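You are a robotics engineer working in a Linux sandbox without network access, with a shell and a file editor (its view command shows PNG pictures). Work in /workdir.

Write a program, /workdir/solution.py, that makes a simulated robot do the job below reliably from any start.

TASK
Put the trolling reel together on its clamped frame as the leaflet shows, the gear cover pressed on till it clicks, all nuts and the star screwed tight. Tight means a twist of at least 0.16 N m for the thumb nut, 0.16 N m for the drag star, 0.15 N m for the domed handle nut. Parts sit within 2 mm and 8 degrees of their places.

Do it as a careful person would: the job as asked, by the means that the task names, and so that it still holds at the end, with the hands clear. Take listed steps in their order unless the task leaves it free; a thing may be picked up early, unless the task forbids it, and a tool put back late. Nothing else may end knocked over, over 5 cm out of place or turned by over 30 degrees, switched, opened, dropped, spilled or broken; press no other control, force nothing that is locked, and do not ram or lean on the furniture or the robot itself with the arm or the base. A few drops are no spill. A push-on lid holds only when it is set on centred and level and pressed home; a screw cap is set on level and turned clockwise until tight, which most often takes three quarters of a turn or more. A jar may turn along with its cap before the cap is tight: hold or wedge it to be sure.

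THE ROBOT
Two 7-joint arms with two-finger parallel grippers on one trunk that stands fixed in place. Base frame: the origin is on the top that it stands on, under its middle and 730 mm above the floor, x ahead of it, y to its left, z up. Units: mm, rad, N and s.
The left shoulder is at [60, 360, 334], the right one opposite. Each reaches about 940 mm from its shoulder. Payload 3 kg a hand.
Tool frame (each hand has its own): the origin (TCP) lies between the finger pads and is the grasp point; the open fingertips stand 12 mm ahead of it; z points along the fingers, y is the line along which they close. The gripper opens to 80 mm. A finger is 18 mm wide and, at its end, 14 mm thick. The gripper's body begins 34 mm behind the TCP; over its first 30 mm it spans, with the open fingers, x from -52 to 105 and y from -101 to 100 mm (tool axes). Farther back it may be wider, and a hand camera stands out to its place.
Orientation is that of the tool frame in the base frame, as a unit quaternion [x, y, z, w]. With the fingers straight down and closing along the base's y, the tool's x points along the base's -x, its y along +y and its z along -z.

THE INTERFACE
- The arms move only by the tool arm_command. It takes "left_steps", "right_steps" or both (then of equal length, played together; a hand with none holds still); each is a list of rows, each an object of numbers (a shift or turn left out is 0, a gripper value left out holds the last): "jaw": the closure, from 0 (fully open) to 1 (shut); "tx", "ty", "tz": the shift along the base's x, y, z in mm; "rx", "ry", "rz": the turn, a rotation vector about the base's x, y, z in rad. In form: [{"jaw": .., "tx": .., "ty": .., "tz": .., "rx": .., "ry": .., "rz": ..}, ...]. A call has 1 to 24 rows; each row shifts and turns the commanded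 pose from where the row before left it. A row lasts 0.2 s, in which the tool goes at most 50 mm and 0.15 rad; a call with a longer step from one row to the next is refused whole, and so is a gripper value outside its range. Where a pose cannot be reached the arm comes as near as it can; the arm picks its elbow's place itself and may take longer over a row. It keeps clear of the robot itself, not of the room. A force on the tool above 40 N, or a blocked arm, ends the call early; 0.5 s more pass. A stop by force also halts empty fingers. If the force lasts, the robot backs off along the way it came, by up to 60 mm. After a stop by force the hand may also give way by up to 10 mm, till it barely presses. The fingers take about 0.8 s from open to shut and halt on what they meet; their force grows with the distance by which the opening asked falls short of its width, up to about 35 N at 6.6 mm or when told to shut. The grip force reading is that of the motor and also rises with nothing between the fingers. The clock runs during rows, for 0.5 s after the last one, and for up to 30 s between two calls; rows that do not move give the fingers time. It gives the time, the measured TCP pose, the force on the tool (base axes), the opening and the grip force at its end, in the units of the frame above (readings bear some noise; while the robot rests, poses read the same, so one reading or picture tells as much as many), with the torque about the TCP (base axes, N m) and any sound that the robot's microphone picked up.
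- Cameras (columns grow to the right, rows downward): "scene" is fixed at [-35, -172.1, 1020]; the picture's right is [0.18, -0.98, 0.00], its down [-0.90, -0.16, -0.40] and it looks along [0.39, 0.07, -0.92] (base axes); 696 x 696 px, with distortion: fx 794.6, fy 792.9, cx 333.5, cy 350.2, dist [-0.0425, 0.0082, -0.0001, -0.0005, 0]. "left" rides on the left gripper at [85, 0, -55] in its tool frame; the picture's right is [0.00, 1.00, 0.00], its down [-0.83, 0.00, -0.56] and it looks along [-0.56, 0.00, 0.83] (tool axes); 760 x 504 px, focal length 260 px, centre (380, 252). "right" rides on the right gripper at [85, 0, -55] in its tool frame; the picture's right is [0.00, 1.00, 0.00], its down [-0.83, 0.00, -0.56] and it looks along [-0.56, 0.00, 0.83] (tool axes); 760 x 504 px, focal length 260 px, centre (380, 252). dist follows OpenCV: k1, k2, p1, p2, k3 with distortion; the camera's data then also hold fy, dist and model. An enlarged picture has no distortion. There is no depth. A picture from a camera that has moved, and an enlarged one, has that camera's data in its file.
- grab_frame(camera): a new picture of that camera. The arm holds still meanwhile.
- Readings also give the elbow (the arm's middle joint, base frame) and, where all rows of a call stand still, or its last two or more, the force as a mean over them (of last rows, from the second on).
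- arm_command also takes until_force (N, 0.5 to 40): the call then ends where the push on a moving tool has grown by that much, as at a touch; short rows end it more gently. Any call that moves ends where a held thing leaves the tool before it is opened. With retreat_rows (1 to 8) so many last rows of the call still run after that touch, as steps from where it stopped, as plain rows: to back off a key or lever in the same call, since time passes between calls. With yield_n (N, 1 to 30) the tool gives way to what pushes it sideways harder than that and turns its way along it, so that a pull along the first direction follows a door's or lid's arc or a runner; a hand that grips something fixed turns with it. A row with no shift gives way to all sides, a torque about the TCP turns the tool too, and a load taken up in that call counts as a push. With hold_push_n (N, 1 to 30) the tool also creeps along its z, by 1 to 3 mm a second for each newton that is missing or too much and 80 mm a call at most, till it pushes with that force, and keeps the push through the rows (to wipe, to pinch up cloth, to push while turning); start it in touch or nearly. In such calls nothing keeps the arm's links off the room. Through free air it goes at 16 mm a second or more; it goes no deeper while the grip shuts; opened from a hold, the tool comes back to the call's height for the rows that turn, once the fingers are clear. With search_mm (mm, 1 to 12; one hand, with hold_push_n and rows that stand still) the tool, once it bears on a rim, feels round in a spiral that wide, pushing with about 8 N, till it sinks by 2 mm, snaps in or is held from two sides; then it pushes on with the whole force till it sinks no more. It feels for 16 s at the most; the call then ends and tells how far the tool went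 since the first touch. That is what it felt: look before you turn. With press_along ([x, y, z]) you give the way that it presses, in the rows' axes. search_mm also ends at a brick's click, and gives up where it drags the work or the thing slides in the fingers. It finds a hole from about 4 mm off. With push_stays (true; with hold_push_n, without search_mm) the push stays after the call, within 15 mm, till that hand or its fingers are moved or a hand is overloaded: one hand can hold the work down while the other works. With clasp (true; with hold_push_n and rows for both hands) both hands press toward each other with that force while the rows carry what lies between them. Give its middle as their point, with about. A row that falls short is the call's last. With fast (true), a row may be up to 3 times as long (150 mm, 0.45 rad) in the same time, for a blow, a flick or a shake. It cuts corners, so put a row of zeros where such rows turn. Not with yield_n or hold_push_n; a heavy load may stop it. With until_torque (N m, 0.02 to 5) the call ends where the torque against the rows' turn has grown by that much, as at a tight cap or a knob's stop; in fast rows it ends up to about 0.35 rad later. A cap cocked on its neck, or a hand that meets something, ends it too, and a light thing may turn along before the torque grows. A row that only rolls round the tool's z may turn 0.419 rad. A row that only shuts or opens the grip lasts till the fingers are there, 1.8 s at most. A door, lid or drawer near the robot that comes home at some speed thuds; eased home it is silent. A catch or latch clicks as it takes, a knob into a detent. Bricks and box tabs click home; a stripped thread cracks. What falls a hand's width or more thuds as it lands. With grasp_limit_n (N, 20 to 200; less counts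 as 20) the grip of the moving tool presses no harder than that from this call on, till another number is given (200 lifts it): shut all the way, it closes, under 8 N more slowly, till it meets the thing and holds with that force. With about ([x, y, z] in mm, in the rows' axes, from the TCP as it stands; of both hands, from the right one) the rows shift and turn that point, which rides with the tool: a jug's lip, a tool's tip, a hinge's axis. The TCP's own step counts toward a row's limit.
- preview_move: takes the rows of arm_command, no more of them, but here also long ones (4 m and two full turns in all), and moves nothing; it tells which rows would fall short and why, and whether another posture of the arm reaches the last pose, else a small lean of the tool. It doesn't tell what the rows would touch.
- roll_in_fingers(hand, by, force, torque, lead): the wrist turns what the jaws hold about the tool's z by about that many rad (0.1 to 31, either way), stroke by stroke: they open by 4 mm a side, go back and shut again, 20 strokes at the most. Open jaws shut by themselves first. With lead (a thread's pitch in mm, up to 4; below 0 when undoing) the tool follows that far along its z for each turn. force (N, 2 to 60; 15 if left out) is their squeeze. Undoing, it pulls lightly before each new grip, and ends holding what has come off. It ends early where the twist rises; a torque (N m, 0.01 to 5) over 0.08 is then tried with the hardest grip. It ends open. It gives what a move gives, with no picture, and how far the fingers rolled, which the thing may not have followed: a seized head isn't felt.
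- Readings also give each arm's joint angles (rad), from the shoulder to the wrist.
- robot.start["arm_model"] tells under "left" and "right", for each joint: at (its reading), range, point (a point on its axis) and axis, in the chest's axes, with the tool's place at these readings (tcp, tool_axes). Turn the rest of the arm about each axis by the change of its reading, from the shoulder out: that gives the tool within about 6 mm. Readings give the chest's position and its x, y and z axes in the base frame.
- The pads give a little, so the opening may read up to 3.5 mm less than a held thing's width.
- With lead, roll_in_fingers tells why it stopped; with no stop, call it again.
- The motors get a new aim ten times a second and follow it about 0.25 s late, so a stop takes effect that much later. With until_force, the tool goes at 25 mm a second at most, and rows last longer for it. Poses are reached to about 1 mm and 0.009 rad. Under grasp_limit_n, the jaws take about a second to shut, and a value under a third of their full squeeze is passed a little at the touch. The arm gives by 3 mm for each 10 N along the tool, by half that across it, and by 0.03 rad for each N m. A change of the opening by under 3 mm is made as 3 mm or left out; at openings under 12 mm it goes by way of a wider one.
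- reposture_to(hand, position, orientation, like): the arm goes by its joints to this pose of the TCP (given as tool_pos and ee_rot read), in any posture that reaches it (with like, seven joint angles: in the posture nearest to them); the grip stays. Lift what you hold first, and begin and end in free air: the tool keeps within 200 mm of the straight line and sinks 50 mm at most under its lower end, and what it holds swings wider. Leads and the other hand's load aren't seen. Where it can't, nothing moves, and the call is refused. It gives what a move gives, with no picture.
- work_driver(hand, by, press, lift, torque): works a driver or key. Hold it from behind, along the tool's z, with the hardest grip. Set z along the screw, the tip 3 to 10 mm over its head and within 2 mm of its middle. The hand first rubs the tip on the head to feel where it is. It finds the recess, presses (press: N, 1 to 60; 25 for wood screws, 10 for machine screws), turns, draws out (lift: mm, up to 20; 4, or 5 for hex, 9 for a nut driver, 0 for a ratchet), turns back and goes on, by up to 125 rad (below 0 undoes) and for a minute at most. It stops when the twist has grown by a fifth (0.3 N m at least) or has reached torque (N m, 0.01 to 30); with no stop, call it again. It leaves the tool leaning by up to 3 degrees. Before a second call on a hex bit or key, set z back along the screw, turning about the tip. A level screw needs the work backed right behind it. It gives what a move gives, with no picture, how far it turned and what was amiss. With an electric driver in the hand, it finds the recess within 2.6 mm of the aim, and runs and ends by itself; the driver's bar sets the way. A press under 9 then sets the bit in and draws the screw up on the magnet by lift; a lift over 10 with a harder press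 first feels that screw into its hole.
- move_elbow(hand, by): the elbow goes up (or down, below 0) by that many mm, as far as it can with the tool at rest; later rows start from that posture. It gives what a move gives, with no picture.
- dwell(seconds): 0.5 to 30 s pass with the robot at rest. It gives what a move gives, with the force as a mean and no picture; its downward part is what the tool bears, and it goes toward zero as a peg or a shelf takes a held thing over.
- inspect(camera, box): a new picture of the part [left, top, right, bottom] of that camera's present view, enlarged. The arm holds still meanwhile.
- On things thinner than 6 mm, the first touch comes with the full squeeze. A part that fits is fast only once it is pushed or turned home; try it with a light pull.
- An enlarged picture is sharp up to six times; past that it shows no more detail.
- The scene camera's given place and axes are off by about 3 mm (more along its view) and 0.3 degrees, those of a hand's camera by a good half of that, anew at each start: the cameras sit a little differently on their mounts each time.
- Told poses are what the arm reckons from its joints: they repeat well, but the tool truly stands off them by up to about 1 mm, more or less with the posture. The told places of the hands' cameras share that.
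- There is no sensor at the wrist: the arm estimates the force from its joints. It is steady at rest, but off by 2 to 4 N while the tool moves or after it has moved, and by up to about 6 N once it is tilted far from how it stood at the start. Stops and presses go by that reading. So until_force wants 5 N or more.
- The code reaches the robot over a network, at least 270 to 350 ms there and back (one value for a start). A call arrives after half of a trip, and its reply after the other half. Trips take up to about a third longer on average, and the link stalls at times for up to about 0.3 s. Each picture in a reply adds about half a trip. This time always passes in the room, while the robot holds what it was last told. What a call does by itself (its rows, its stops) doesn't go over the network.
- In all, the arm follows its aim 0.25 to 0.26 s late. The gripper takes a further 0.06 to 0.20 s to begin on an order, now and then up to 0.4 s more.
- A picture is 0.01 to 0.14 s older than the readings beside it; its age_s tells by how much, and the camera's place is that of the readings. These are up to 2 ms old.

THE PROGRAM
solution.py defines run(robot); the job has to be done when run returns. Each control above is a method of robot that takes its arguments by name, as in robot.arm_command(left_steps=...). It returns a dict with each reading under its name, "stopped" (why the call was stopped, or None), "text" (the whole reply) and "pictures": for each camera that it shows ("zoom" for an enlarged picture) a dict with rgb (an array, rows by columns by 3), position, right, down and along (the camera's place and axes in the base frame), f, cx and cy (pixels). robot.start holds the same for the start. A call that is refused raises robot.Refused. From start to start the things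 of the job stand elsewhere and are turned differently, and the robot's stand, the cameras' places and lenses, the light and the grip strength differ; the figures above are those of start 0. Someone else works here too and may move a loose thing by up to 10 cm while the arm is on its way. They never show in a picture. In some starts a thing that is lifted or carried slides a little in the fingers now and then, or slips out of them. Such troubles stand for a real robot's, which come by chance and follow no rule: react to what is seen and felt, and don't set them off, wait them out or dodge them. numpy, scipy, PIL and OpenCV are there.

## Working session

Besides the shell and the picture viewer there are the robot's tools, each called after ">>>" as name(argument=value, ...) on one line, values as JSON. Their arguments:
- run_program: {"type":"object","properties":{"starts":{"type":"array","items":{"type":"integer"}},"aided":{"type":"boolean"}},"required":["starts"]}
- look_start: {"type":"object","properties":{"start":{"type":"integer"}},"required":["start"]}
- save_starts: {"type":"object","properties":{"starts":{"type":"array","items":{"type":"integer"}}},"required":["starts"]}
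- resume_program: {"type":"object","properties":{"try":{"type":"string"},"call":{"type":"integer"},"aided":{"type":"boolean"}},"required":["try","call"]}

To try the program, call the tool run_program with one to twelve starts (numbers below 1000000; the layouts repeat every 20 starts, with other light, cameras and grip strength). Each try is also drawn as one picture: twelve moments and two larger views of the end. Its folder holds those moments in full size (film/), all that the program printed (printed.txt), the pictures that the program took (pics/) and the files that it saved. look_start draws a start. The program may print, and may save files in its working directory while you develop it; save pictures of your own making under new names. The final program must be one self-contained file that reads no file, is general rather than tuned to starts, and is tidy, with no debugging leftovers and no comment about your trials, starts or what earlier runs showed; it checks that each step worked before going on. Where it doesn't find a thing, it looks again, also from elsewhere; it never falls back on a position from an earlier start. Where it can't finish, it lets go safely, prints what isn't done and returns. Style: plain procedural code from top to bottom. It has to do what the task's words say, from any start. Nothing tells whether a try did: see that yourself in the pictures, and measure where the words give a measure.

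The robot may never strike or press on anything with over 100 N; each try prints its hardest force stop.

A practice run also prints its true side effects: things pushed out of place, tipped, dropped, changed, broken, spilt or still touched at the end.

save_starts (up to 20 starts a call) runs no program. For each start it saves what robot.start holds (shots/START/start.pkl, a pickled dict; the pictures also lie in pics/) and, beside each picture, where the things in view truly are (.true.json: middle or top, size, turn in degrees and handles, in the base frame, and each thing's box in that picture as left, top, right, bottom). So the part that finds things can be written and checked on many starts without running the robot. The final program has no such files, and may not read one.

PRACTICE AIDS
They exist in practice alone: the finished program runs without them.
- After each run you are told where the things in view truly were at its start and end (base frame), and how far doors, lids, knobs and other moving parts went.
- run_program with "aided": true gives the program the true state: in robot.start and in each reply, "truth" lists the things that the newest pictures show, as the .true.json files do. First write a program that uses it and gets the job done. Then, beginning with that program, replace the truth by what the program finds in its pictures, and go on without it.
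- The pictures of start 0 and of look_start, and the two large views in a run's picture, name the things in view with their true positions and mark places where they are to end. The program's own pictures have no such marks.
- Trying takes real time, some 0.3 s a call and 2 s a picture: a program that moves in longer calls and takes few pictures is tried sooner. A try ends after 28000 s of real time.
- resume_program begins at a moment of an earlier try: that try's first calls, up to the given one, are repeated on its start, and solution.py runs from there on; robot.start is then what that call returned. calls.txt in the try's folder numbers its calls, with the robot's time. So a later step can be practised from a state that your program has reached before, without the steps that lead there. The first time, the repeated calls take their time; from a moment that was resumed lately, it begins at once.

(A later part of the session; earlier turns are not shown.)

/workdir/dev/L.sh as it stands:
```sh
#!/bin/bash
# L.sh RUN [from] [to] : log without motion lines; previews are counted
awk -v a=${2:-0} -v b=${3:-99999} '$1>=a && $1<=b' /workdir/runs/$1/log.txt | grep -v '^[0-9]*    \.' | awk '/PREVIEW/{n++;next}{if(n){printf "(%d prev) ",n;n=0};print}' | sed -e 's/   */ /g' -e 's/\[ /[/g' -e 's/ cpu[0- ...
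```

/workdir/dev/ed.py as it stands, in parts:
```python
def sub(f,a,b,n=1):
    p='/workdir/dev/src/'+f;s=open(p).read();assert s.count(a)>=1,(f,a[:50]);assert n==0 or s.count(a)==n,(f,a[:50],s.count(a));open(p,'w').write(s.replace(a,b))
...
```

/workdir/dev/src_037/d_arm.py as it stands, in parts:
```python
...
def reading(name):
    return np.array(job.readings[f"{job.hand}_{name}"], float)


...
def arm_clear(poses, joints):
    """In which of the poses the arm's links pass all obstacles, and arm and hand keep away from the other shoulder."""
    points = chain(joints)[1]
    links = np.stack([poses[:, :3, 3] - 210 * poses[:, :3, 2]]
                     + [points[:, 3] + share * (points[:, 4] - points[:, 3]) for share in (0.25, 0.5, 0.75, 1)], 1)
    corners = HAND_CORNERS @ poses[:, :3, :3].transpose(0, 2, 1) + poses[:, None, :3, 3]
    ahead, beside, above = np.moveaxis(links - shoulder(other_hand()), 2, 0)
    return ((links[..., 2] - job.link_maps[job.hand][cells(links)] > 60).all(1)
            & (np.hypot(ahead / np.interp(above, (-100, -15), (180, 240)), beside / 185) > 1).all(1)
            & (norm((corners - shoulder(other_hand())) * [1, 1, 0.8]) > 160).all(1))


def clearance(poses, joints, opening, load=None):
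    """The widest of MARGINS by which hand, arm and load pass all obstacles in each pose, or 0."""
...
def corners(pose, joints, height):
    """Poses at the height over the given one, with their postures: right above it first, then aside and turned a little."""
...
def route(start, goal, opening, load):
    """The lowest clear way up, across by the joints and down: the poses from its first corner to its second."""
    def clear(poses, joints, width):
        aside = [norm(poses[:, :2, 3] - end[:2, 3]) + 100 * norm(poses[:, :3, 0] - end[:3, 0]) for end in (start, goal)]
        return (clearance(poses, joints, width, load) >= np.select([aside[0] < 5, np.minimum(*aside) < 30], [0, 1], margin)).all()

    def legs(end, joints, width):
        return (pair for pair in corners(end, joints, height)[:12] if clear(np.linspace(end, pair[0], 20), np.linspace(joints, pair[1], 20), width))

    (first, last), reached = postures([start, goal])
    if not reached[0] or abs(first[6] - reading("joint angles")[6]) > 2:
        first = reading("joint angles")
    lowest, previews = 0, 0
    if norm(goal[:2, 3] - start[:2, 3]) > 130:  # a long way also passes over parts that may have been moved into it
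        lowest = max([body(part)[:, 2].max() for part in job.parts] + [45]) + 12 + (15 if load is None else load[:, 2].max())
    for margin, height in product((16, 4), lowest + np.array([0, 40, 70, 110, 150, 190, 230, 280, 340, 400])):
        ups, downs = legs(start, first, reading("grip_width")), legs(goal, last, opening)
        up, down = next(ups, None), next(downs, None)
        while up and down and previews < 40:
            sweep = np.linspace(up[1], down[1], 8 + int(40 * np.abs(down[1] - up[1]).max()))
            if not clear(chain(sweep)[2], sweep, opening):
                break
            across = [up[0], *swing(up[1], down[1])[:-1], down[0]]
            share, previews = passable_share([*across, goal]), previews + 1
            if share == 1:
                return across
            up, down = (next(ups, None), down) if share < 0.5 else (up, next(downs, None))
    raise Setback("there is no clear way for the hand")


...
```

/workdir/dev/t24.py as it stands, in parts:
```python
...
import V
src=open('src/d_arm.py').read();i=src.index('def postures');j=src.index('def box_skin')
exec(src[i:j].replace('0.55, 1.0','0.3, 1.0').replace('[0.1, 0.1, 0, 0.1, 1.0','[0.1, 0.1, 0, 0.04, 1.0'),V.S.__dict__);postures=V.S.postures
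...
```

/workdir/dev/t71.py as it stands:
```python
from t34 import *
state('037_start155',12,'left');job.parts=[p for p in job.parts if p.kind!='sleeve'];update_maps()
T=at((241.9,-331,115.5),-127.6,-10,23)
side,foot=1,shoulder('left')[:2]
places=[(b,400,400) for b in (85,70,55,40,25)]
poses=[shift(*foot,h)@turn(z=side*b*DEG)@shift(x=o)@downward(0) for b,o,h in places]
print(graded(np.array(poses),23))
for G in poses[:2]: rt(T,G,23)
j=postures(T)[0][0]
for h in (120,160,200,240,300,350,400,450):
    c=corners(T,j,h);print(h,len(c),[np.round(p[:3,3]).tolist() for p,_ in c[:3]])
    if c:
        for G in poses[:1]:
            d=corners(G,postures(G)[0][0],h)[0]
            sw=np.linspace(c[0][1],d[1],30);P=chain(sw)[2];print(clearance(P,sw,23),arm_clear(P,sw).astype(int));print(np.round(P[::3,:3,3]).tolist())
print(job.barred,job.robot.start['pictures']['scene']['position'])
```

```bash
cd /workdir/dev; cat > /tmp/e.py <<'E'
from ed import *
sub('d_arm.py',"np.interp(above, (-100, -15), (180, 240))","np.interp(above, (-100, -15, 60), (180, 240, 262))")
sub('d_arm.py','''    """The lowest clear way up, across by the joints and down: the poses from its first corner to its second."""
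''','''    """The lowest clear way up, across by the joints and down: the poses from its first corner to its second.

    A hand that is too near to something already may find no clear way up. It then takes the steepest one.
    """
''')
sub('d_arm.py','''    def legs(end, joints, width):
        return (pair for pair in corners(end, joints, height)[:12] if clear(np.linspace(end, pair[0], 20), np.linspace(joints, pair[1], 20), width))
''','''    def legs(end, joints, width, any_way=False):
        return (pair for pair in corners(end, joints, height)[:12]
                if any_way or clear(np.linspace(end, pair[0], 20), np.linspace(joints, pair[1], 20), width))
''')
sub('d_arm.py','''    for margin, height in product((16, 4), lowest + np.array([0, 40, 70, 110, 150, 190, 230, 280, 340, 400])):
        ups, downs = legs(start, first, reading("grip_width")), legs(goal, last, opening)
''','''    heights = lowest + np.array([0, 40, 70, 110, 150, 190, 230, 280, 340, 400])
    hemmed_in = not clearance(start[None], first[None], reading("grip_width"), load)[0]
    for any_way, margin, height in [*product([False], (16, 4), heights), *product([True] * hemmed_in, [16], heights[3:])]:
        ups, downs = legs(start, first, reading("grip_width"), any_way), legs(goal, last, opening)
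''')
E
PYTHONPATH=. python3 /tmp/e.py; export OMP_NUM_THREADS=1; python3 t71.py 2>&1 | sed -n 7,8p; cd ..; W=170 dev/L.sh 037_start142 200 1100
```

```text
  ok 47 [ 286.34 -323.92  222.  ] [ 94.86 758.48 400.  ] minz 222.0 3.4s
  ok 43 [ 286.34 -323.92  182.  ] [196.81 735.88 400.  ] minz 182.0 3.9s
208 take thumb nut hover0.78 all0.77 d[0.1 0.1 -0.2] w21.0/21.4
214 has_slid thumb nut False d[0.4 0.4 0. ] r[0.1 1.5 0. ] tight0.83 loose0.86 d[1.3 0.4 -0.5] r[0.3 2.3 0.2] o2
223 set_aside thumb nut [171.6 -5.3 0.1] y-0.2 t0.0
223 == STEP 0 foot call 109
223 plan_for foot right yaw180 pitch0 open48 cost3.1 spotNone
249 examine foot [213.1 112.8 8. ] y-102.6 t0.2 up1.0 [0.89] o3
249 plan_for foot right yaw180 pitch0 open48 cost3.1 spotNone
268 take foot hover0.92 all0.89 d[0.1 -0.1 -0.2] w33.7/34.0
274 has_slid foot False d[0.9 0.4 0.1] r[-0.2 -0. 0.1] tight0.94 loose0.94 d[1. 0.4 -0. ] r[-0.3 -0.2 0.1] o4
300 seen_on_reel foot off[0.5 0. -0.2] [290.6 -25.1 29.8] y0.5 t0.3 s0.91 next0.49 o5 reel foot[284.0, -25.0, 58.0]y-90.0t0;
300 do_step DONE foot real859
300 == STEP 1 pillar call 147
300 plan_for pillar right yaw90 pitch0 open26 cost2.7 spotNone
314 examine pillar [416. 99.8 8. ] y-6.6 t0.1 up1.0 [0.85] o6
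314 plan_for pillar right yaw105 pitch0 open26 cost2.7 spotNone
332 take pillar hover0.89 all0.85 d[0.2 0.1 -0.8] w11.8/12.0
336 has_slid pillar False d[-0. -1.1 -0.4] r[-0.1 -0.5 0. ] tight0.96 loose0.96 d[-0. -1.1 -0.4] r[-0.1 -0.6 0.3] o7
360 seen_on_reel pillar off[-0. -0.3 -1.3] [349.9 24.8 28.7] y14.3 t0.0 s0.92 next0.68 o8 reel pillar[349.0, 25.0, 58.0]y-70.0t0;
360 do_step DONE pillar real954
360 == STEP 2 pillar call 183
360 plan_for pillar right yaw150 pitch0 open26 cost2.8 spotNone
375 examine pillar [416. 164.9 8. ] y3.7 t0.2 up1.0 [0.93] o9
375 plan_for pillar right yaw120 pitch0 open26 cost2.8 spotNone
394 take pillar hover0.95 all0.92 d[-0. 0. -0.6] w11.8/12.0
397 DROP ON PURPOSE pillar [392.8 27.3 174.6]
400 SETBACK do_step do_step/bring/<genexpr>/fetch/put_on/travel/_drop : dropped on purpose
406 recover lost[('pillar', array([392.2, 27.9, 162.3]))]
418 hunt pillar at[392.2 27.9 162.3] True [412.7 37.1 25.9]up0.0 0.63 TRUTH reel pillar[349.0, 25.0, 58.0]y-70.0t0; reel pillar[412.0, 37.0, 26.0]y-113.0t90;
418 plan_for pillar right yaw15 pitch-52 open19 cost21.7 spotNone
431 examine pillar* [438.3 25.5 27.5] y156.7 t90.0 up0.0 [0.64] o10 reel pillar[412.0, 37.0, 26.0]y-113.0t90;
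431 plan_for pillar right yaw30 pitch-52 open19 cost21.7 spotNone
453 take pillar hover0.78 all0.90 d[0. -0.1 -1.9] w10.6/12.0
454 DROP ON PURPOSE pillar [434.3 24.4 96.7]
457 SETBACK do_step do_step/bring/<genexpr>/fetch/take/_drop : dropped on purpose
462 recover lost[('pillar', array([412.2, 36. , 97.7]))]
476 hunt pillar at[412.2 36. 97.7] True [343.6 33.1 60.5]up0.9 0.43 TRUTH reel pillar[349.0, 25.0, 58.0]y-70.0t0; reel pillar[426.0, 59.0, 10.0]y67.0t98;
476 plan_for pillar right yaw0 pitch20 open26 cost12.9 spotNone
490 examine pillar* [344.4 39.8 31.9] y-119.7 t17.3 up1.0 [0.6] o11
490 plan_for pillar right yaw240 pitch20 open26 cost6.2 spotNone
515 take pillar hover0.65 all0.66 d[-0.6 -0.3 0.4] w10.6/12.0
520 has_slid pillar True d[14.3 -0.3 3.9] r[-1.1 15. 1.4] tight0.68 loose0.96 d[14.3 -0.3 3.9] r[-1.1 15. 1.4] o12
524 has_slid pillar False d[-0.1 -0.4 -0.1] r[0.1 -0.1 -0. ] tight0.93 loose0.93 d[-0.3 -0.4 0.1] r[0.2 0. -0.1] o13
548 seen_on_reel pillar off[0.5 -0.6 -0.3] [350.6 -75.9 29.7] y-151.9 t0.2 s0.90 next0.68 o14 reel pillar[349.0, -75.0, 58.0]y-111.0t0;
548 do_step DONE pillar real1328
548 == STEP 3 spool call 296
548 plan_for spool right yaw300 pitch0 open24 cost3.0 spotNone
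564 examine spool [451.3 -330.2 10.1] y2.8 t0.1 up1.0 [0.86] o15
564 plan_for spool right yaw300 pitch0 open24 cost2.7 spotNone
584 take spool hover0.87 all0.85 d[0. -0.2 0. ] w9.8/9.9
586 DROP ON PURPOSE spool [450.7 -329.6 153.5]
589 SETBACK do_step do_step/bring/<genexpr>/fetch/take/_drop : dropped on purpose
594 recover lost[('spool', array([451. , -330.1, 128.3]))]
614 hunt spool at[451. -330.1 128.3] True [451.1 -330.2 55.8]up1.0 0.80 TRUTH wound reel spool[450.0, -330.0, 56.0]y-89.0t0;
614 plan_for spool left yaw240 pitch0 open24 cost3.9 spotNone
650 examine spool* [451.2 -330. 10.6] y-2.3 t0.1 up1.0 [0.87] o16
650 plan_for spool left yaw240 pitch0 open24 cost2.9 spotNone
677 take spool hover0.88 all0.87 d[-0.1 -0.1 0. ] w9.8/9.9
685 has_slid spool False d[-0.2 0.8 -0. ] r[-0.3 -0. -0. ] tight0.86 loose0.86 d[-0.3 0.8 0. ] r[-0.3 -0. -0.7] o17
711 seen_on_reel spool off[0.2 -0.4 0.3] [341.4 -25.5 21.3] y60.0 t0.2 s0.86 next0.60 o18 wound reel spool[340.0, -25.0, 67.0]y-27.0t0;
711 do_step DONE spool real1631
711 == STEP 4 head plate call 374
711 plan_for head plate left yaw0 pitch0 open24 cost2.9 spotNone
750 examine head plate [449. -185.5 9.8] y0.1 t0.0 up1.0 [0.74] o19
750 plan_for head plate left yaw0 pitch0 open24 cost2.7 spotNone
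772 take head plate hover0.80 all0.75 d[-0.2 0.1 0.1] w9.7/10.0
777 has_slid head plate False d[0.1 -0.8 0.8] r[-0.2 0.2 -0.4] tight0.79 loose0.79 d[0.1 -0.7 0.9] r[-0.2 0.1 -0.4] o20
799 seen_on_reel head plate off[-0.2 0.2 0.3] [340.9 -24.9 86.3] y0.2 t0.5 s0.67 next0.63 o21 reel head plate[341.0, -24.0, 120.0]y-90.0t2;
799 do_step DONE head plate real1909
799 == STEP 5 thumb nut call 409
799 plan_for thumb nut left yaw315 pitch10 open36 cost4.9 spotNone
812 examine thumb nut [171.2 -5.2 -0. ] y0.0 t0.0 up1.0 [0.74] o22
812 plan_for thumb nut left yaw210 pitch10 open36 cost4.9 spotNone
830 take thumb nut hover0.74 all0.73 d[0. 0.1 -0.4] w21.0/21.4
834 has_slid thumb nut False d[-0.1 0. -0.2] r[-0.2 1. 0. ] tight0.86 loose0.87 d[0.9 0.5 -0.8] r[-1.6 1.8 -0.3] o23
852 seen_on_reel thumb nut off[-0. -0.1 -0.1] [290.1 -25.2 98.9] y13.2 t0.2 s0.78 next0.46 o24 thumb nut[289.0, -25.0, 106.0]y-159.0t0;
852 do_step DONE thumb nut real2006
852 == STEP 6 thumb nut call 447
852 plan_for thumb nut left yaw15 pitch0 open36 cost7.0 spotNone
867 examine thumb nut [494.1 -89.4 -0. ] y2.7 t0.0 up1.0 [0.76] o25
867 plan_for thumb nut left yaw0 pitch0 open36 cost4.8 spotNone
885 take thumb nut hover0.82 all0.78 d[-0.1 0. -0.4] w20.6/21.4
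891 has_slid thumb nut False d[0.6 0. 0.8] r[-0.5 -0.1 0. ] tight0.85 loose0.90 d[2.4 0.1 -0.4] r[-2.5 0.8 -1.7] o26
913 seen_on_reel thumb nut off[-0. 0.2 0.1] [349.9 25.3 99.1] y-44.3 t0.4 s0.77 next0.40 o27 thumb nut[349.0, 25.0, 106.0]y-24.0t0;
913 do_step DONE thumb nut real2111
913 == STEP 7 thumb nut call 487
913 plan_for thumb nut left yaw330 pitch0 open36 cost3.8 spotNone
930 examine thumb nut [179.9 -106.9 -0. ] y1.5 t0.0 up1.0 [0.75] o28
930 plan_for thumb nut left yaw180 pitch0 open36 cost2.7 spotNone
948 take thumb nut hover0.83 all0.78 d[0.1 -0. -0.2] w21.0/21.4
954 has_slid thumb nut False d[0.6 0.4 -0.3] r[-0. -0.1 -0. ] tight0.86 loose0.89 d[1.6 0.6 -0.9] r[-1. 1.3 0.1] o29
971 seen_on_reel thumb nut off[0.1 -0.2 -0.4] [350.1 -75.5 98.6] y46.6 t0.2 s0.73 next0.31 o30 thumb nut[349.0, -75.0, 106.0]y163.0t0;
971 do_step DONE thumb nut real2220
971 == STEP 8 main gear call 523
971 plan_for main gear left yaw255 pitch0 open58 cost9.5 spotNone
993 examine main gear [331.2 -347.2 13.8] y4.9 t0.0 up1.0 [0.64] o31
993 plan_for main gear left yaw285 pitch0 open58 cost9.0 spotNone
1020 take main gear hover0.71 all0.64 d[0. -0. -0.1] w42.1/44.0
1026 has_slid main gear False d[0.6 0.7 -0.3] r[-0.3 -0.3 -4. ] tight0.76 loose0.82 d[2.2 0.5 -1.2] r[1.5 0.6 4. ] o32
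1059 seen_on_reel main gear off[0.3 0.4 -0.8] [371.4 -24.7 95.2] y17.1 t1.0 s0.68 next0.52 o33 main gear[371.0, -24.0, 99.0]y-79.0t3;
1059 do_step DONE main gear real2393
1059 == STEP 9 pinion call 563
1059 plan_for pinion left yaw345 pitch10 open30 cost7.2 spotNone
1083 examine pinion [456.9 23.7 0. ] y-3.7 t0.0 up1.0 [0.96] o34
1083 plan_for pinion left yaw225 pitch0 open30 cost7.2 spotNone
1098 best pinion [457.3 23.9 0.1] y-3.7 t0.1 1.01 o35
1098 SETBACK do_step do_step/bring/<genexpr>/fetch/take/take : the fingers met something on their way down to the pinion
```

```bash
cd /workdir; grep -n "DROP ON PURPOSE sleeve" runs/037_start142/log.txt; W=190 dev/L.sh 037_start142 1500 9999 | sed -n 1,75p
```

```text
559:1411 DROP ON PURPOSE sleeve [ 347.4 -175.8  159.4]
589:1476 DROP ON PURPOSE sleeve [ 360.  -133.6  183.9]
1500 hunt sleeve at[359.2 -133.3 186.9] True [401.1 -66.6 30.8]up0.1 0.32 TRUTH white spacer sleeve[353.0, -112.0, 7.0]y90.0t90;
1500 plan_for sleeve NONE
1552 best sleeve [391. -60.7 25.8] y-45.9 t35.2 [0.23, 0.43] o48
1552 SETBACK do_step do_step/bring/<genexpr>/fetch/examine : the sleeve is not where it was seen
1582 recover lost[]
1619 survey cover(335,-172)0.78 star(331,-260)0.72 domed(75,-138)0.75 handle(281,-203)0.53 sleeve(532,-111)0.27
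1619 TRUTH reel pillar[425.0, 59.0, 10.0]y68.0t98; white spacer sleeve[353.0, -112.0, 7.0]y90.0t90; reel handle[281.0, -203.0, 17.0]y-97.0t87;
(1 prev) 1619 plan_for sleeve right yaw0 pitch-20 open23 cost17.1 spotNone
1648 best sleeve [518.4 -129.8 15.1] y-9.4 t80.7 [0.49, 0.17, 0.21, 0.21] o49
1648 SETBACK do_step do_step/bring/<genexpr>/fetch/examine : the sleeve is not where it was seen
1682 recover lost[]
1729 survey domed(74,-137)0.92 cover(335,-172)0.74 star(332,-260)0.72 handle(280,-202)0.49 sleeve(291,27)0.22
1729 TRUTH reel pillar[425.0, 59.0, 10.0]y68.0t98; white spacer sleeve[353.0, -112.0, 7.0]y90.0t90; reel handle[281.0, -203.0, 17.0]y-97.0t87;
1752 hunt sleeve at[341.1 -25.1 -0. ] True [355.3 -113. 10.8]up0.9 0.45 TRUTH white spacer sleeve[353.0, -112.0, 7.0]y90.0t90;
1752 plan_for sleeve NONE
1784 examine sleeve* [345.3 -112.9 8.2] y179.9 t89.9 up-0.0 [0.69, 0.32, 0.56, 0.41] o50 white spacer sleeve[353.0, -112.0, 7.0]y90.0t90;
1784 plan_for sleeve NONE
1784 slide sleeve False [353.3 -112.8 8.1]
1784 plan_for cover right yaw105 pitch10 open77 cost12.2 spot[156.8 140.5 0. ]
1822 examine cover [342.9 -172.6 8. ] y-0.5 t0.1 up1.0 [0.86] o51
1822 plan_for cover right yaw105 pitch-10 open77 cost12.0 spot[155.1 141.9 0. ]
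1843 take cover hover0.93 all0.87 d[0.1 0.1 -0.3] w68.6/70.3
1853 has_slid cover False d[0.9 0.1 0.2] r[0.3 0.4 0.4] tight0.93 loose0.95 d[1.1 0.1 0.1] r[0.3 0.5 0.7] o52
1864 set_aside cover [155.2 142.1 -0.6] y60.2 t0.0
1864 make_room sleeve
1864 plan_for sleeve NONE
1890 examine sleeve* [361.4 -113. 7.9] y-179.5 t89.6 up-0.0 [0.7, 0.37, 0.57, 0.39] o53 white spacer sleeve[353.0, -112.0, 7.0]y90.0t90;
1890 plan_for sleeve NONE
1953 slide sleeve True [373.4 -113.1 7.9]
1953 make_room sleeve
1953 plan_for sleeve NONE
1992 examine sleeve* [389.7 -112.7 8.1] y0.0 t89.7 up-0.0 [0.71, 0.3, 0.6, 0.39] o54 white spacer sleeve[381.0, -113.0, 7.0]y90.0t90;
1992 plan_for sleeve NONE
2051 slide sleeve True [391.7 -112.8 8. ]
2051 make_room sleeve
2051 plan_for sleeve NONE
2091 examine sleeve* [381.9 -113. 8. ] y-0.5 t89.0 up-0.0 [0.7, 0.31, 0.52, 0.38] o55 white spacer sleeve[389.0, -113.0, 7.0]y90.0t90;
2091 plan_for sleeve NONE
2151 slide sleeve True [379.9 -113. 7.9]
2151 make_room sleeve
2151 plan_for sleeve NONE
2188 examine sleeve* [374.8 -112.9 8. ] y0.2 t89.7 up-0.0 [0.7, 0.29, 0.61, 0.44] o56 white spacer sleeve[382.0, -112.0, 7.0]y90.0t90;
2188 plan_for sleeve NONE
2246 slide sleeve True [372.8 -112.8 8. ]
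2246 make_room sleeve
2246 plan_for sleeve NONE
(1 prev) 2290 examine sleeve* [369.2 -112.9 7.9] y-179.9 t89.8 up0.0 [0.66, 0.32, 0.47, 0.36] o57 white spacer sleeve[376.0, -113.0, 7.0]y90.0t90;
2290 plan_for sleeve NONE
2353 slide sleeve True [387.2 -112.8 8. ]
2353 make_room sleeve
2353 SETBACK do_step do_step/bring : the sleeve does not come to lie well
2358 recover lost[]
2358 plan_for sleeve NONE
2395 examine sleeve* [393.9 -112.9 8.3] y178.1 t88.0 up-0.0 [0.69, 0.27, 0.48, 0.36] o58 white spacer sleeve[385.0, -112.0, 7.0]y90.0t90;
2395 plan_for sleeve NONE
2445 slide sleeve True [375.9 -112.9 8. ]
2445 make_room sleeve
2445 plan_for sleeve NONE
(1 prev) 2471 examine sleeve* [362.3 -112.9 8.4] y178.1 t87.9 up-0.0 [0.67, 0.29, 0.61, 0.42] o59 white spacer sleeve[370.0, -112.0, 7.0]y90.0t90;
2471 plan_for sleeve NONE
(1 prev) 2524 slide sleeve True [380.3 -112.8 8.1]
2524 make_room sleeve
2524 plan_for sleeve NONE
2544 examine sleeve* [380.5 -112.7 8.1] y0.1 t89.4 up-0.0 [0.72, 0.3, 0.43, 0.41] o60 white spacer sleeve[371.0, -112.0, 7.0]y90.0t90;
2544 plan_for sleeve NONE
2593 slide sleeve True [382.5 -112.8 8. ]
2593 make_room sleeve
2593 plan_for sleeve NONE
2615 examine sleeve* [365.9 -113. 8. ] y-1.1 t89.4 up-0.0 [0.71, 0.3, 0.54, 0.36] o61 white spacer sleeve[373.0, -113.0, 7.0]y90.0t90;
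2615 plan_for sleeve NONE
2665 slide sleeve True [383.9 -112.9 8. ]
2665 make_room sleeve
2665 plan_for sleeve NONE
2686 examine sleeve* [383.1 -112.9 8.1] y179.4 t88.9 up-0.0 [0.68, 0.33, 0.55, 0.3] o62 white spacer sleeve[374.0, -112.0, 7.0]y90.0t90;
2686 plan_for sleeve NONE
```

```bash
cd /workdir; grep -n "DROP ON PURPOSE cover" runs/037_start152/log.txt; T=$(grep "DROP ON PURPOSE cover" runs/037_start152/log.txt | head -1 | cut -d' ' -f1); W=190 dev/L.sh 037_start152 $T 9999 | sed -n 1,42p; cat dev/src/b_shapes.py | sed -n 60,148p
```

```text
582:1452 DROP ON PURPOSE cover [279.1 -89.6 364.8]
686:1876 DROP ON PURPOSE cover [370.8 -27.1 193.7]
775:2153 DROP ON PURPOSE cover [ 436.9 -198.8   76.2]
806:2237 DROP ON PURPOSE cover [ 430.9 -194.7   65.2]
864:2433 DROP ON PURPOSE cover [370.3 -28.1 191.4]
916:2617 DROP ON PURPOSE cover [374.8 -24.9 192.6]
963:2780 DROP ON PURPOSE cover [376.3 -26.3 193.7]
993:2876 DROP ON PURPOSE cover [378.2 -23.6 169.3]
1027:2974 DROP ON PURPOSE cover [369.5 -23.5 199.8]
1452 DROP ON PURPOSE cover [279.1 -89.6 364.8]
1455 SETBACK do_step do_step/bring/<genexpr>/fetch/put_on/travel/_drop : dropped on purpose
1461 recover lost[('cover', array([270.5, -87.2, 359. ]))]
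1475 hunt cover at[270.5 -87.2 359. ] False TRUTH gear cover[18.0, -156.0, 12.0]y-55.0t180;
1548 survey handle(153,-105)0.62 star(330,-259)0.68 domed(144,-20)0.69 cover(400,-77)0.12
1548 TRUTH gear cover[18.0, -156.0, 12.0]y-55.0t180;
1548 plan_for cover right yaw270 pitch-105 open80 cost21.8 spot[136.5 141.4 27.3]
1585 best cover [389.2 -77.6 43.2] y-117.3 t8.9 [0.24] o46
1585 SETBACK do_step do_step/bring/<genexpr>/fetch/examine : the cover is not where it was seen
1605 recover lost[]
1648 survey handle(153,-104)0.64 star(330,-259)0.68 domed(144,-20)0.67 cover(23,-154)0.47
1648 TRUTH gear cover[18.0, -156.0, 12.0]y-55.0t180;
1691 hunt cover at[340.2 -23.7 -0. ] False [23. -154.2 20.8]up0.9 0.47 TRUTH gear cover[18.0, -156.0, 12.0]y-55.0t180;
1691 plan_for cover left yaw270 pitch38 open80 cost16.2 spot[250. -295.3 8. ]
(1 prev) 1750 examine cover* [11.3 -159.4 0. ] y-145.3 t0.1 up1.0 [0.76] o47 gear cover[18.0, -156.0, 12.0]y-55.0t180;
1750 plan_for cover right yaw12 pitch-20 open68 cost16.1 spotNone
1780 examine cover* [11.7 -159.3 0.1] y-145.1 t0.2 up1.0 [0.8] o48 gear cover[18.0, -156.0, 12.0]y-55.0t180;
(1 prev) 1780 plan_for cover right yaw192 pitch20 open68 cost15.3 spotNone
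(2 prev) 1809 take cover hover0.78 all0.79 d[-0. 0. -0.3] w53.1/54.6
1820 has_slid cover False d[1.4 -0.6 0.5] r[-0.4 0.6 0.5] tight0.84 loose0.86 d[1.9 -0.8 0.2] r[0.2 1.1 0.4] o49
1849 has_slid cover False d[-0.4 -0.9 -1.5] r[-0.1 -1.1 -0.2] tight0.69 loose0.84 d[-1.1 -0.8 -1.1] r[0.5 -4.6 1.4] o50
1876 DROP ON PURPOSE cover [370.8 -27.1 193.7]
1879 SETBACK do_step do_step/bring/<genexpr>/fetch/put_on/travel/_drop : dropped on purpose
1884 recover lost[('cover', array([364.6, -24.7, 188.4]))]
1898 hunt cover at[364.6 -24.7 188.4] True [365.4 -23.4 123.7]up1.0 0.61 TRUTH gear cover[365.0, -24.0, 123.0]y93.0t175;
1898 plan_for cover left yaw12 pitch0 open68 cost7.6 spotNone
1950 examine cover* [372.7 -22.9 110.2] y3.9 t5.1 up1.0 [0.68] o51 gear cover[365.0, -24.0, 123.0]y93.0t175;
1950 plan_for cover left yaw0 pitch0 open68 cost6.1 spotNone
1981 take cover hover0.73 all0.69 d[-0.1 0.1 0.1] w54.6/54.6
1982 has_slid cover False d[0.5 0.2 -0.5] r[-0.4 0.6 0.2] tight0.73 loose0.74 d[0.7 0.2 -0.6] r[-0.3 0.7 0. ] o52
2012 has_slid cover True d[1.6 0.1 0.7] r[0.3 6.4 0.3] tight0.53 loose0.69 d[1.6 0.1 0.7] r[0.3 6.4 0.3] o53
2015 has_slid cover False d[0. 0.5 -1.2] r[-0.3 -0.4 0. ] tight0.77 loose0.77 d[0.1 0.5 -1.2] r[-0.3 -0.4 0. ] o54
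2046 has_slid cover True d[2. -0.2 -0.6] r[1.1 6.1 -0.7] tight0.53 loose0.74 d[2. -0.2 -0.6] r[1.1 6.1 -0.7] o55
2050 has_slid cover False d[-0.4 0.2 -0.4] r[-0.7 -0.4 0.3] tight0.77 loose0.78 d[-0.6 0.2 -0.2] r[-0.8 -0.6 0.4] o56
2083 SETBACK do_step do_step/bring/<genexpr>/fetch/put_on : the cover does not go on
2091 has_slid cover False d[2. -0.2 -0.7] r[-0.1 4.9 0.6] tight0.49 loose0.81 d[2. -0.2 -0.7] r[-0.1 4.9 0.6] o57
2101 set_aside cover [437.5 -197.9 7.8] y-30.2 t0.0
2102 recover lost[]
2102 plan_for cover right yaw12 pitch0 open68 cost7.1 spotNone
2129 examine cover* [437.8 -198.5 8. ] y-30.6 t0.1 up1.0 [0.82] o58 gear cover[430.0, -196.0, 20.0]y60.0t180;
2129 plan_for cover right yaw-12 pitch0 open68 cost6.2 spotNone
2151 take cover hover0.86 all0.82 d[0. 0.1 -0.4] w53.1/54.6


def hidden(shape, points, eye):
    """Which of the points the shape hides from the eye, all in the shape's own frame."""
    covered = np.zeros(len(points), bool)
    for block in shape.prisms:
        starts = placed(block.into, points)
        rays = placed(block.into, eye) - starts + 1e-6
        reach = (block.box[:, None] + [[[0.2]], [[-0.2]]] - starts) / rays
        enter, leave = reach.min(0).max(1).clip(0), reach.max(0).min(1).clip(None, 1)
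        hit = enter < leave
        if hit.any():
            inside = starts[hit, :2] + rays[hit, :2] * np.linspace(enter[hit], leave[hit], 9)[..., None]
            index = np.rint(4 * (inside - block.box[0, :2])).astype(int)
            covered[hit] |= block.mask[index[..., 0], index[..., 1]].any(0)
    return covered


def dome_outline(radius, low, high, eye):
    """The pieces of edge along which a dome stands out against what lies behind it."""
    ball = (radius ** 2 / (high - low) + high - low) / 2
    middle, angles = np.array([0, 0, high - ball]), np.arange(0, 2 * np.pi, 1.5 / ball)[:, None]
    sight = unit(eye - middle)
    across = unit(np.cross(sight, [0, 0, 1]))
    normals = np.cos(angles) * across + np.sin(angles) * np.cross(sight, across)
    edges = np.stack([middle + ball * normals, 1.5 * np.cross(sight, normals), normals, normals], 1)
    return edges[edges[:, 0, 2] > low + 0.5]


def seen_edges(shape, eye):
    """The shape's creases and outlines that show from the eye."""
    points, _, first, second = shape.edges.transpose(1, 0, 2)
    facing = [((eye - points) * normal).sum(1) > 0 for normal in (first, second)]
    edges = shape.edges[np.where((first * second).sum(1) < 0.85, facing[0] | facing[1], facing[0] ^ facing[1])]
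    edges = edges[~hidden(shape, edges[:, 0], eye)]
    return np.vstack([edges, dome_outline(*shape.dome, eye)]) if shape.dome else edges


# Each part has its origin under its hole and is turned as in the finished reel.
RODS = [(-51.0, 0.0), (8.86, 50.23), (8.86, -50.23)]
SHAFT = (30.0, 0.0)
BLADE = np.array([(15, 19), (34, 24), (34, 32), (15, 37), (-15, 37), (-34, 32), (-34, 24), (-15, 19)], float)
SIDEWAYS = turn(z=np.pi / 2) @ turn(x=np.pi / 2)
SHAPES = {
    "stand": solid(prism(0, 22, oblong(-80, 80, -80, 80)), prism(22, 30, circle(57), circle(5.3))),
    "frame": solid(prism(29.9, 30, circle(55.8), circle(5.3)),
                   *[prism(30, 104.6, circle(2.5, *rod)) for rod in RODS],
                   *[prism(30, 37, circle(2, -51, y)) for y in (-11, 11)]),
    "foot": solid(prism(0, 56, oblong(-5.8, 5.8, -17, 17), circle(2.9), circle(2.4, 0, 11), circle(2.4, 0, -11)),
                  prism(20, 36, oblong(-13.3, -5.8, -12, 12)), prism(-16.3, -13.3, BLADE, pose=SIDEWAYS)),
    "pillar": solid(prism(0, 56, circle(6), circle(2.9))),
    "spool": solid(prism(0, 10, circle(5)), prism(10.5, 12, circle(43)), prism(12, 59, circle(38.5)),
                   prism(59, 61, circle(43)), prism(61, 63, circle(9)), prism(63, 91, circle(5))),
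    "head plate": solid(prism(3, 5, circle(60)), prism(0, 8, circle(55.8), circle(5.3), *[circle(2.9, *rod) for rod in RODS]),
                        prism(8, 9.5, circle(9, *SHAFT)),
                        prism(9.5, 54, circle(5, *SHAFT)), prism(54, 70, circle(3.1, *SHAFT))),
    "thumb nut": solid(prism(0, 4.2, circle(7)), prism(4.2, 14, circle(10.7), circle(2.9))),
    "main gear": solid(prism(0, 10, circle(22), circle(5.3))),
    "pinion": solid(prism(0, 14, circle(8.2), circle(5.3))),
    "black washer": solid(prism(0.4, 2.2, circle(18), circle(5.5))),
    "steel washer": solid(prism(0, 2.5, circle(16), circle(5.5))),
    "sleeve": solid(prism(0, 16, circle(8), circle(5.3))),
    "cover": solid(prism(0, 24, hull(circle(27.3), circle(14, -30)), circle(8.5))),
    "star": solid(prism(0, 10, repeated([(10.8, -6), (25.5, -3), (28, 0), (25.5, 3)], 6), circle(5.3))),
    "handle": solid(prism(0, 5, hull(circle(8, 0, 48), circle(8, 0, -48)), oblong(-3.4, 3.4, -3.4, 3.4)),
                    *[prism(9, 26.5, circle(8.7, 0, y)) for y in (-48, 48)]),
    "domed nut": solid(prism(-0.1, 0, circle(3.1)), prism(0, 13.5, circle(10.7)), dome=(10, 13.5, 17.5)),
}
COUNTS = {"pillar": 2, "thumb nut": 3}
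TEETH = {  # the number of teeth and the toothed face
    "main gear": (42, solid(prism(9.9, 10, repeated([(21, -0.9), (22.7, -0.45), (22.7, 0.45), (21, 0.9)], 42), circle(5.3)))),
    "pinion": (14, solid(prism(13.9, 14, repeated([(7.2, -0.95), (9, -0.5), (9, 0.5), (7.2, 0.95)], 14), circle(5.3)))),
}
# Parts shaped like drums: the radius, the heights of both ends and whether the side is ribbed.
DRUMS = {"thumb nut": (10.7, 4.2, 14, True), "main gear": (21.5, 0, 10, True), "pinion": (8, 0, 14, True),
         "sleeve": (8, 0, 16, False), "domed nut": (10.7, 0, 13.5, True)}
# The turn about its own axis after which a part looks the same again, and the turns that lay it on its side.
PERIODS = {"stand": 90, "foot": 360, "head plate": 360, "cover": 360, "star": 60, "handle": 180}
LYING = {"foot": (90, -90), "handle": (90,), "pillar": (90,), "thumb nut": (90,), "pinion": (90,), "sleeve": (90,),
         "domed nut": (90,)}
TALL = ("foot", "pillar")
REVERSIBLE = ("foot", "pillar", "pinion", "sleeve", "main gear", "black washer", "steel washer", "star")  # alike at both ends
# How each part looks: from and to which warmth (red against blue), and from and to which brightness.
BRASS, BLACK, PALE = (0.5, 1, 0, 256), (-1, 0.35, 0, 70), (-1, 0.35, 75, 256)
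TINTS = {"stand": (0.15, 1, 0, 256), "thumb nut": BRASS, "main gear": BRASS, "star": BRASS, "head plate": BRASS, "cover": BLACK, "black washer": BLACK,
         "steel washer": PALE, "sleeve": PALE, "domed nut": (-1, 0.45, 0, 256), "pinion": (-1, 0.45, 0, 256),
         "handle": (-1, 0.45, 0, 110), "foot": (-1, 0.5, 0, 190), "pillar": (-1, 0.6, 0, 256), "spool": (-1, 1, 0, 256)}
DARK_SPOTS = {"foot": [(0, y, 55) for y in (-11, 0, 11)], "pillar": [(0, 0, 55)], "thumb nut": [(0, 0, 13), (0, 0, 1)],
              "pinion": [(0, 0, 12), (0, 0, 2)], "handle": [(0, -48, 18), (0, 48, 18)], "domed nut": [(0, 0, 1)]}
```

```bash
cd /workdir; cat dev/O.py; python3 dev/O.py 152o47 152o48 152o51 152o58 2>&1 | tail -2; ls runs/037_start152/o0{44,45,47,48,51,58}*
```

```text
import sys,glob,cv2,numpy as np,re
ims=[]
for a in sys.argv[1:]:
    s,n=a.split('o');d=sorted(glob.glob(f'/workdir/runs/*_start{s}'))[-1];im=cv2.imread(glob.glob(f'{d}/o{int(n):03d}_*.jpg')[0]);cv2.putText(im,s,(2,30),0,.5,(255,255,0),1);ims.append(im)
rows=[[]]
for im in ims:
    if sum(i.shape[1] for i in rows[-1])+im.shape[1]>1320: rows.append([])
    rows[-1].append(im)
cv2.imwrite('/workdir/v/a.png',np.vstack([np.pad(np.hstack(r),((0,0),(0,1320-sum(i.shape[1] for i in r)),(0,0))) for r in rows]))
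runs/037_start152/o044_seen.jpg
runs/037_start152/o045_ex.jpg
runs/037_start152/o047_ex.jpg
runs/037_start152/o048_ex.jpg
runs/037_start152/o051_ex.jpg
runs/037_start152/o058_ex.jpg
```

View /workdir/v/a.png

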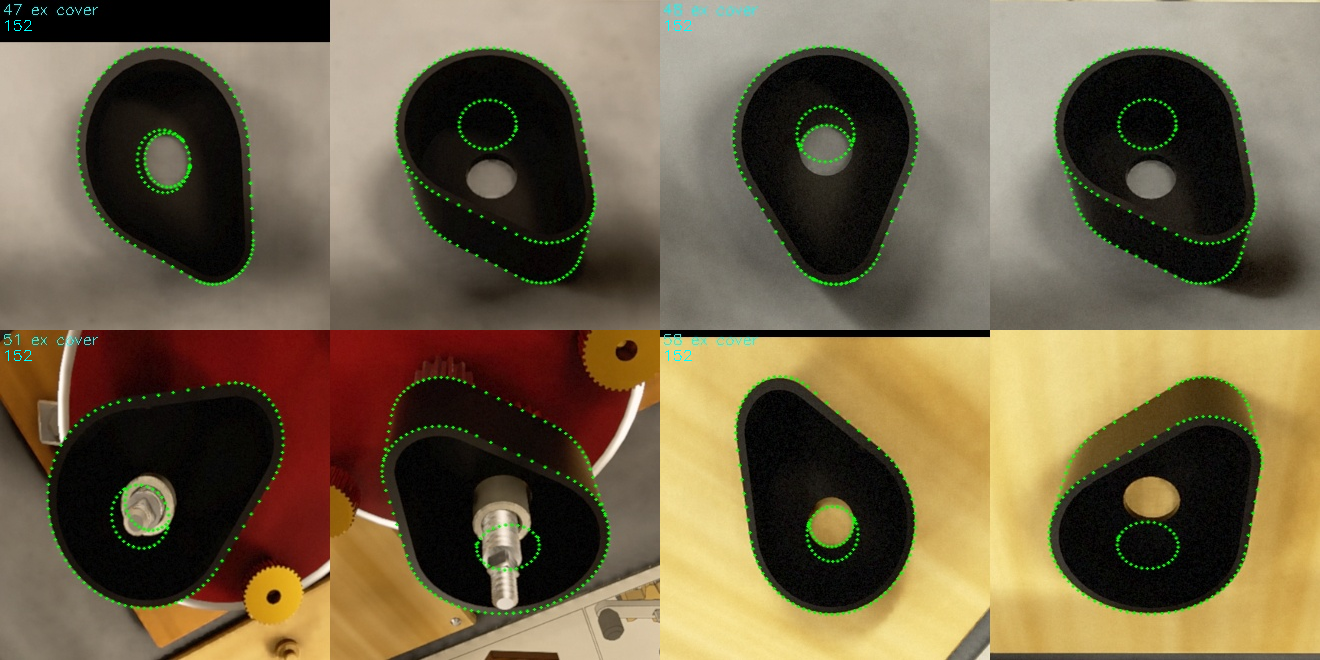

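```bash
cd /workdir; sed -n 1,59p dev/src/b_shapes.py; cat dev/t51.py dev/ds.py; cat dev/src/c_fit.py | sed -n 1,200p | grep -n "^def \|\"\"\""
```

```text
# ---------------------------------------------------------------------------------------------------- shapes

def circle(radius, x=0.0, y=0.0):
    angles = np.linspace(0, 2 * np.pi, 4 * int(np.clip(radius, 5, 20)), endpoint=False)
    return np.c_[x + radius * np.cos(angles), y + radius * np.sin(angles)]


def oblong(left, right, front, back):
    return np.array([[left, front], [right, front], [right, back], [left, back]], float)


def repeated(corners, count):
    """An outline made of the same corners all the way round."""
    return np.vstack([np.dot(corners, turn(z=-2 * np.pi * step / count)[:2, :2]) for step in range(count)])


def hull(*outlines):
    return cv2.convexHull(np.vstack(outlines).astype(np.float32))[:, 0].astype(float)


def prism(low, high, *outlines, pose=np.eye(4)):
    """A block between two heights, with its edges and points on its skin. Outlines after the first are holes."""
    box = np.array([[*outlines[0].min(0), low], [*outlines[0].max(0), high]])
    mask = np.zeros((4 * np.ptp(box, axis=0)[:2] + 2).astype(int), np.uint8)
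    cv2.fillPoly(mask, [np.rint(4 * (outline - box[0, :2]))[:, ::-1].astype(np.int32) for outline in outlines], 1)
    up, edges = np.array([0, 0, 1.0]), []  # a piece of edge is its middle, its run and the normals of its two faces
    spacing = np.clip(np.ptp(box, axis=0).max() / 16, 1.5, 4)
    for number, outline in enumerate(outlines):
        corners = np.c_[outline, np.zeros(len(outline))]
        sides = np.roll(corners, -1, 0) - corners
        normals = unit(np.cross(sides, up)) * (-1 if number else 1)
        for corner, side, normal, previous in zip(corners, sides, normals, np.roll(normals, 1, 0)):
            for start, run, other in ((low, side, -up), (high, side, up), (low, (high - low) * up, previous)):
                count = max(1, round(norm(run) / spacing))
                edges += [[corner + start * up + (piece + 0.5) * run / count, run / count, normal, other] for piece in range(count)]
    edges = np.array(edges) @ pose[:3, :3].T
    edges[:, 0] += pose[:3, 3]
    faces = grid(*[np.arange(1, size, 8) for size in mask.shape]).astype(int)
    faces = faces[mask[tuple(faces.T)] > 0] / 4 + box[0, :2]
    skin = [edges[:, 0]] + [placed(pose, np.c_[faces, np.full(len(faces), z)]) for z in (low, high)]
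    return SimpleNamespace(edges=edges, skin=np.vstack(skin), box=box, into=inverse(pose),
                           mask=cv2.erode(mask, np.ones((3, 3)), borderValue=0))


def thinned(points, spacing):
    return points[np.unique(np.rint(points / spacing), axis=0, return_index=True)[1]]


def solid(*prisms, dome=None):
    """A shape made of prisms. A dome is given by its radius and the heights of its rim and top; it has no creases."""
    edges = np.vstack([block.edges for block in prisms])
    if dome:
        radius, low, high = dome
        prisms += (prism(low, (low + high) / 2, circle(0.72 * radius)), prism(low, high, circle(1)))
    skin = thinned(np.vstack([block.skin for block in prisms]), 1.5)
    middle = (skin.min(0) + skin.max(0)) / 2
    return SimpleNamespace(prisms=prisms, edges=edges, dome=dome, skin=skin, middle=middle, radius=norm(skin - middle).max())
from ds import *
ims=[]
for run in ALL:
    for c in cases(run):
        if run.split('start')[1]+'o'+c.o not in sys.argv: continue
        V=views_of(c);eye=[eye_of(v) for v in V]
        A=0;b=0
        for v,e in zip(V,eye):
            d=e[:3,:3]@unit(np.r_[(v.size/2-v.centre)/v.f,1]);P=np.eye(3)-np.outer(d,d);A=A+P;b=b+P@e[:3,3]
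        p=np.linalg.solve(A,b);job.parts=[q for q in job.parts if norm(middle_of(q)-p)>30];update_maps()
        part=SimpleNamespace(kind=c.kind,pose=shift(*(p-SHAPES[c.kind].middle)),dropped=c.dropped or not c.ok)
        t=time.time();f=pinned_down(c.kind,V,part,20);t=time.time()-t
        sh=TEETH[c.kind][1] if c.kind in TEETH and f.pose[2,2]>.8 else SHAPES[c.kind]
        txt=f"{run[-3:]}o{c.o} {c.kind} "+(f"{f.score:.2f} ag{agreement(sh,f.pose,V,.5):.2f} lk{likeness(c.kind,f.pose,V):.2f} tx{texture(c.kind,f.pose,V):.2f} ft{footing(c.kind,f.pose):.2f} t{np.arccos(f.pose[2,2].clip(-1,1))/DEG:.0f} {middle_of(f).round()}" if f else 'none')
        print(txt,'| was',c.ok,c.tilt,[(x[1],x[3]) for x in c.truth],'%.0fs'%t,flush=True)
        ims.append(np.hstack([overlay(v,SHAPES[c.kind],f.pose,330,text=txt[:22] if v is V[0] else '') for v in V]))
ims+=[0*ims[0]]*(-len(ims)%2)
cv2.imwrite('/workdir/v/a.png',np.vstack([np.hstack(ims[i:i+2]) for i in range(0,len(ims),2)]))
"""examine / held / hunt cases from logs"""
from t15 import *
import re
def load_state(run):
    s=int(run.split('start')[1]);setup(s%20)
    F=sorted(glob.glob(f'/workdir/runs/{run}/state*.pkl'),key=lambda f:int(f.split('_')[-1][:-4]));return [pickle.load(open(f,'rb')) for f in F]
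def cases(run,pat=r'examine|best'):
    calls=[(int(l.split()[0]),float(l.split()[1]),l.split()[3]) for l in open(f'/workdir/runs/{run}/calls.txt') if len(l.split())>3]
    Z=sorted(int(os.path.basename(f).split('_')[0]) for f in glob.glob(f'/workdir/runs/{run}/pics/*_zoom.png'))
    ins=[(n,t) for n,t,k in calls if k=='inspect'];pic=dict(zip([n for n,t in ins],Z));L=open(f'/workdir/runs/{run}/log.txt').read().split('\n');hand='right';out=[]
    for i,l in enumerate(L):
        m=re.match(r'\d+    \. ([lr]) ',l)
        if m: hand={'l':'left','r':'right'}[m[1]]
        m=re.match(r'(\d+) +('+pat+r') ([a-z ]+?)(\*?) \[(.*?)\] y(\S+) t(\S+) (?:up(\S+))?',l)
        if not m or m[2]=='best' and 'examine' not in L[i+1]: continue
        t=int(m[1]);ns=[n for n,tt in ins if tt<=t+1.7][-2:]
        tr=re.findall(r'([a-z ]+)\[([^\]]*)\]y(\S+?)t(\d+);',l)
        out.append(SimpleNamespace(run=run,t=t,ok=m[2]=='examine',kind=m[3],dropped=bool(m[4]),pos=np.array(m[5].split(),float),yaw=float(m[6]),tilt=float(m[7]),up=m[8] and float(m[8]),ns=ns,pics=[pic[n] for n in ns],hand=hand,truth=tr,o=re.search(r' o(\d+)',l)[1]))
    return out
_st={}
def views_of(c,without=True):
    if c.run not in _st: _st.clear();_st[c.run]=load_state(c.run);_st['f']=None
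    S=_st[c.run];d=([d for d in S if d['calls']<=c.ns[0]] or S[:1])[-1]
    vars(job).update({k:v for k,v in d['job'].items() if k!='hand'});job.steps=d['steps'];job.unseen=0;job.hand=c.hand
    if _st['f'] is None: set_frame(job.frame);_st['f']=1
    job.parts=[p for p in job.parts if norm(middle_of(p)-c.pos)>30];update_maps();V=[]
    for n in c.pics:
        v=view_of(vt.load(f'/workdir/runs/{c.run}/pics/{n:03d}_zoom.png'),c.hand)
        fingers=[prism(low[2],high[2],oblong(low[0],high[0],low[1],high[1])) for low,high in finger_boxes(80)]
        v.blockers=[(solid(*fingers),v.told@inverse(CAMERA))];V.append(v)
    return V
ALL=[os.path.basename(d) for d in sorted(glob.glob('/workdir/runs/0*')) if os.path.exists(d+'/log.txt') and glob.glob(d+'/state*.pkl') and int(os.path.basename(d)[:3])>=28]
if __name__=='__main__':
    import collections
    C=[c for r in ALL for c in cases(r)];print(len(ALL),len(C),collections.Counter((c.kind,c.ok,c.tilt>5) for c in C))
8:def view_of(picture, camera):
9:    """A picture with its camera's told pose. The camera's name picks the correction of that pose."""
19:def eye_of(view):
23:def pixels(view, local):
24:    """Where points in the camera's frame lie in the picture."""
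28:def in_picture(view, spots, border=3):
32:def colours(view, spots, level=0):
37:def edges_in(view, shape, pose, others=()):
38:    """The shape's edges that a view shows. Others are pairs of a shape and its pose that may be in the way."""
47:def probe(view, pose, edges, reach):
48:    """Looks for the picture's edges across those of the model, up to the reach.
52:    """
76:def fit(shape, pose, views, spread, reaches, others=(), axes=np.eye(3), mount=False):
77:    """Moves the shape till its edges lie on those of the views, and gives that pose.
81:    """
```

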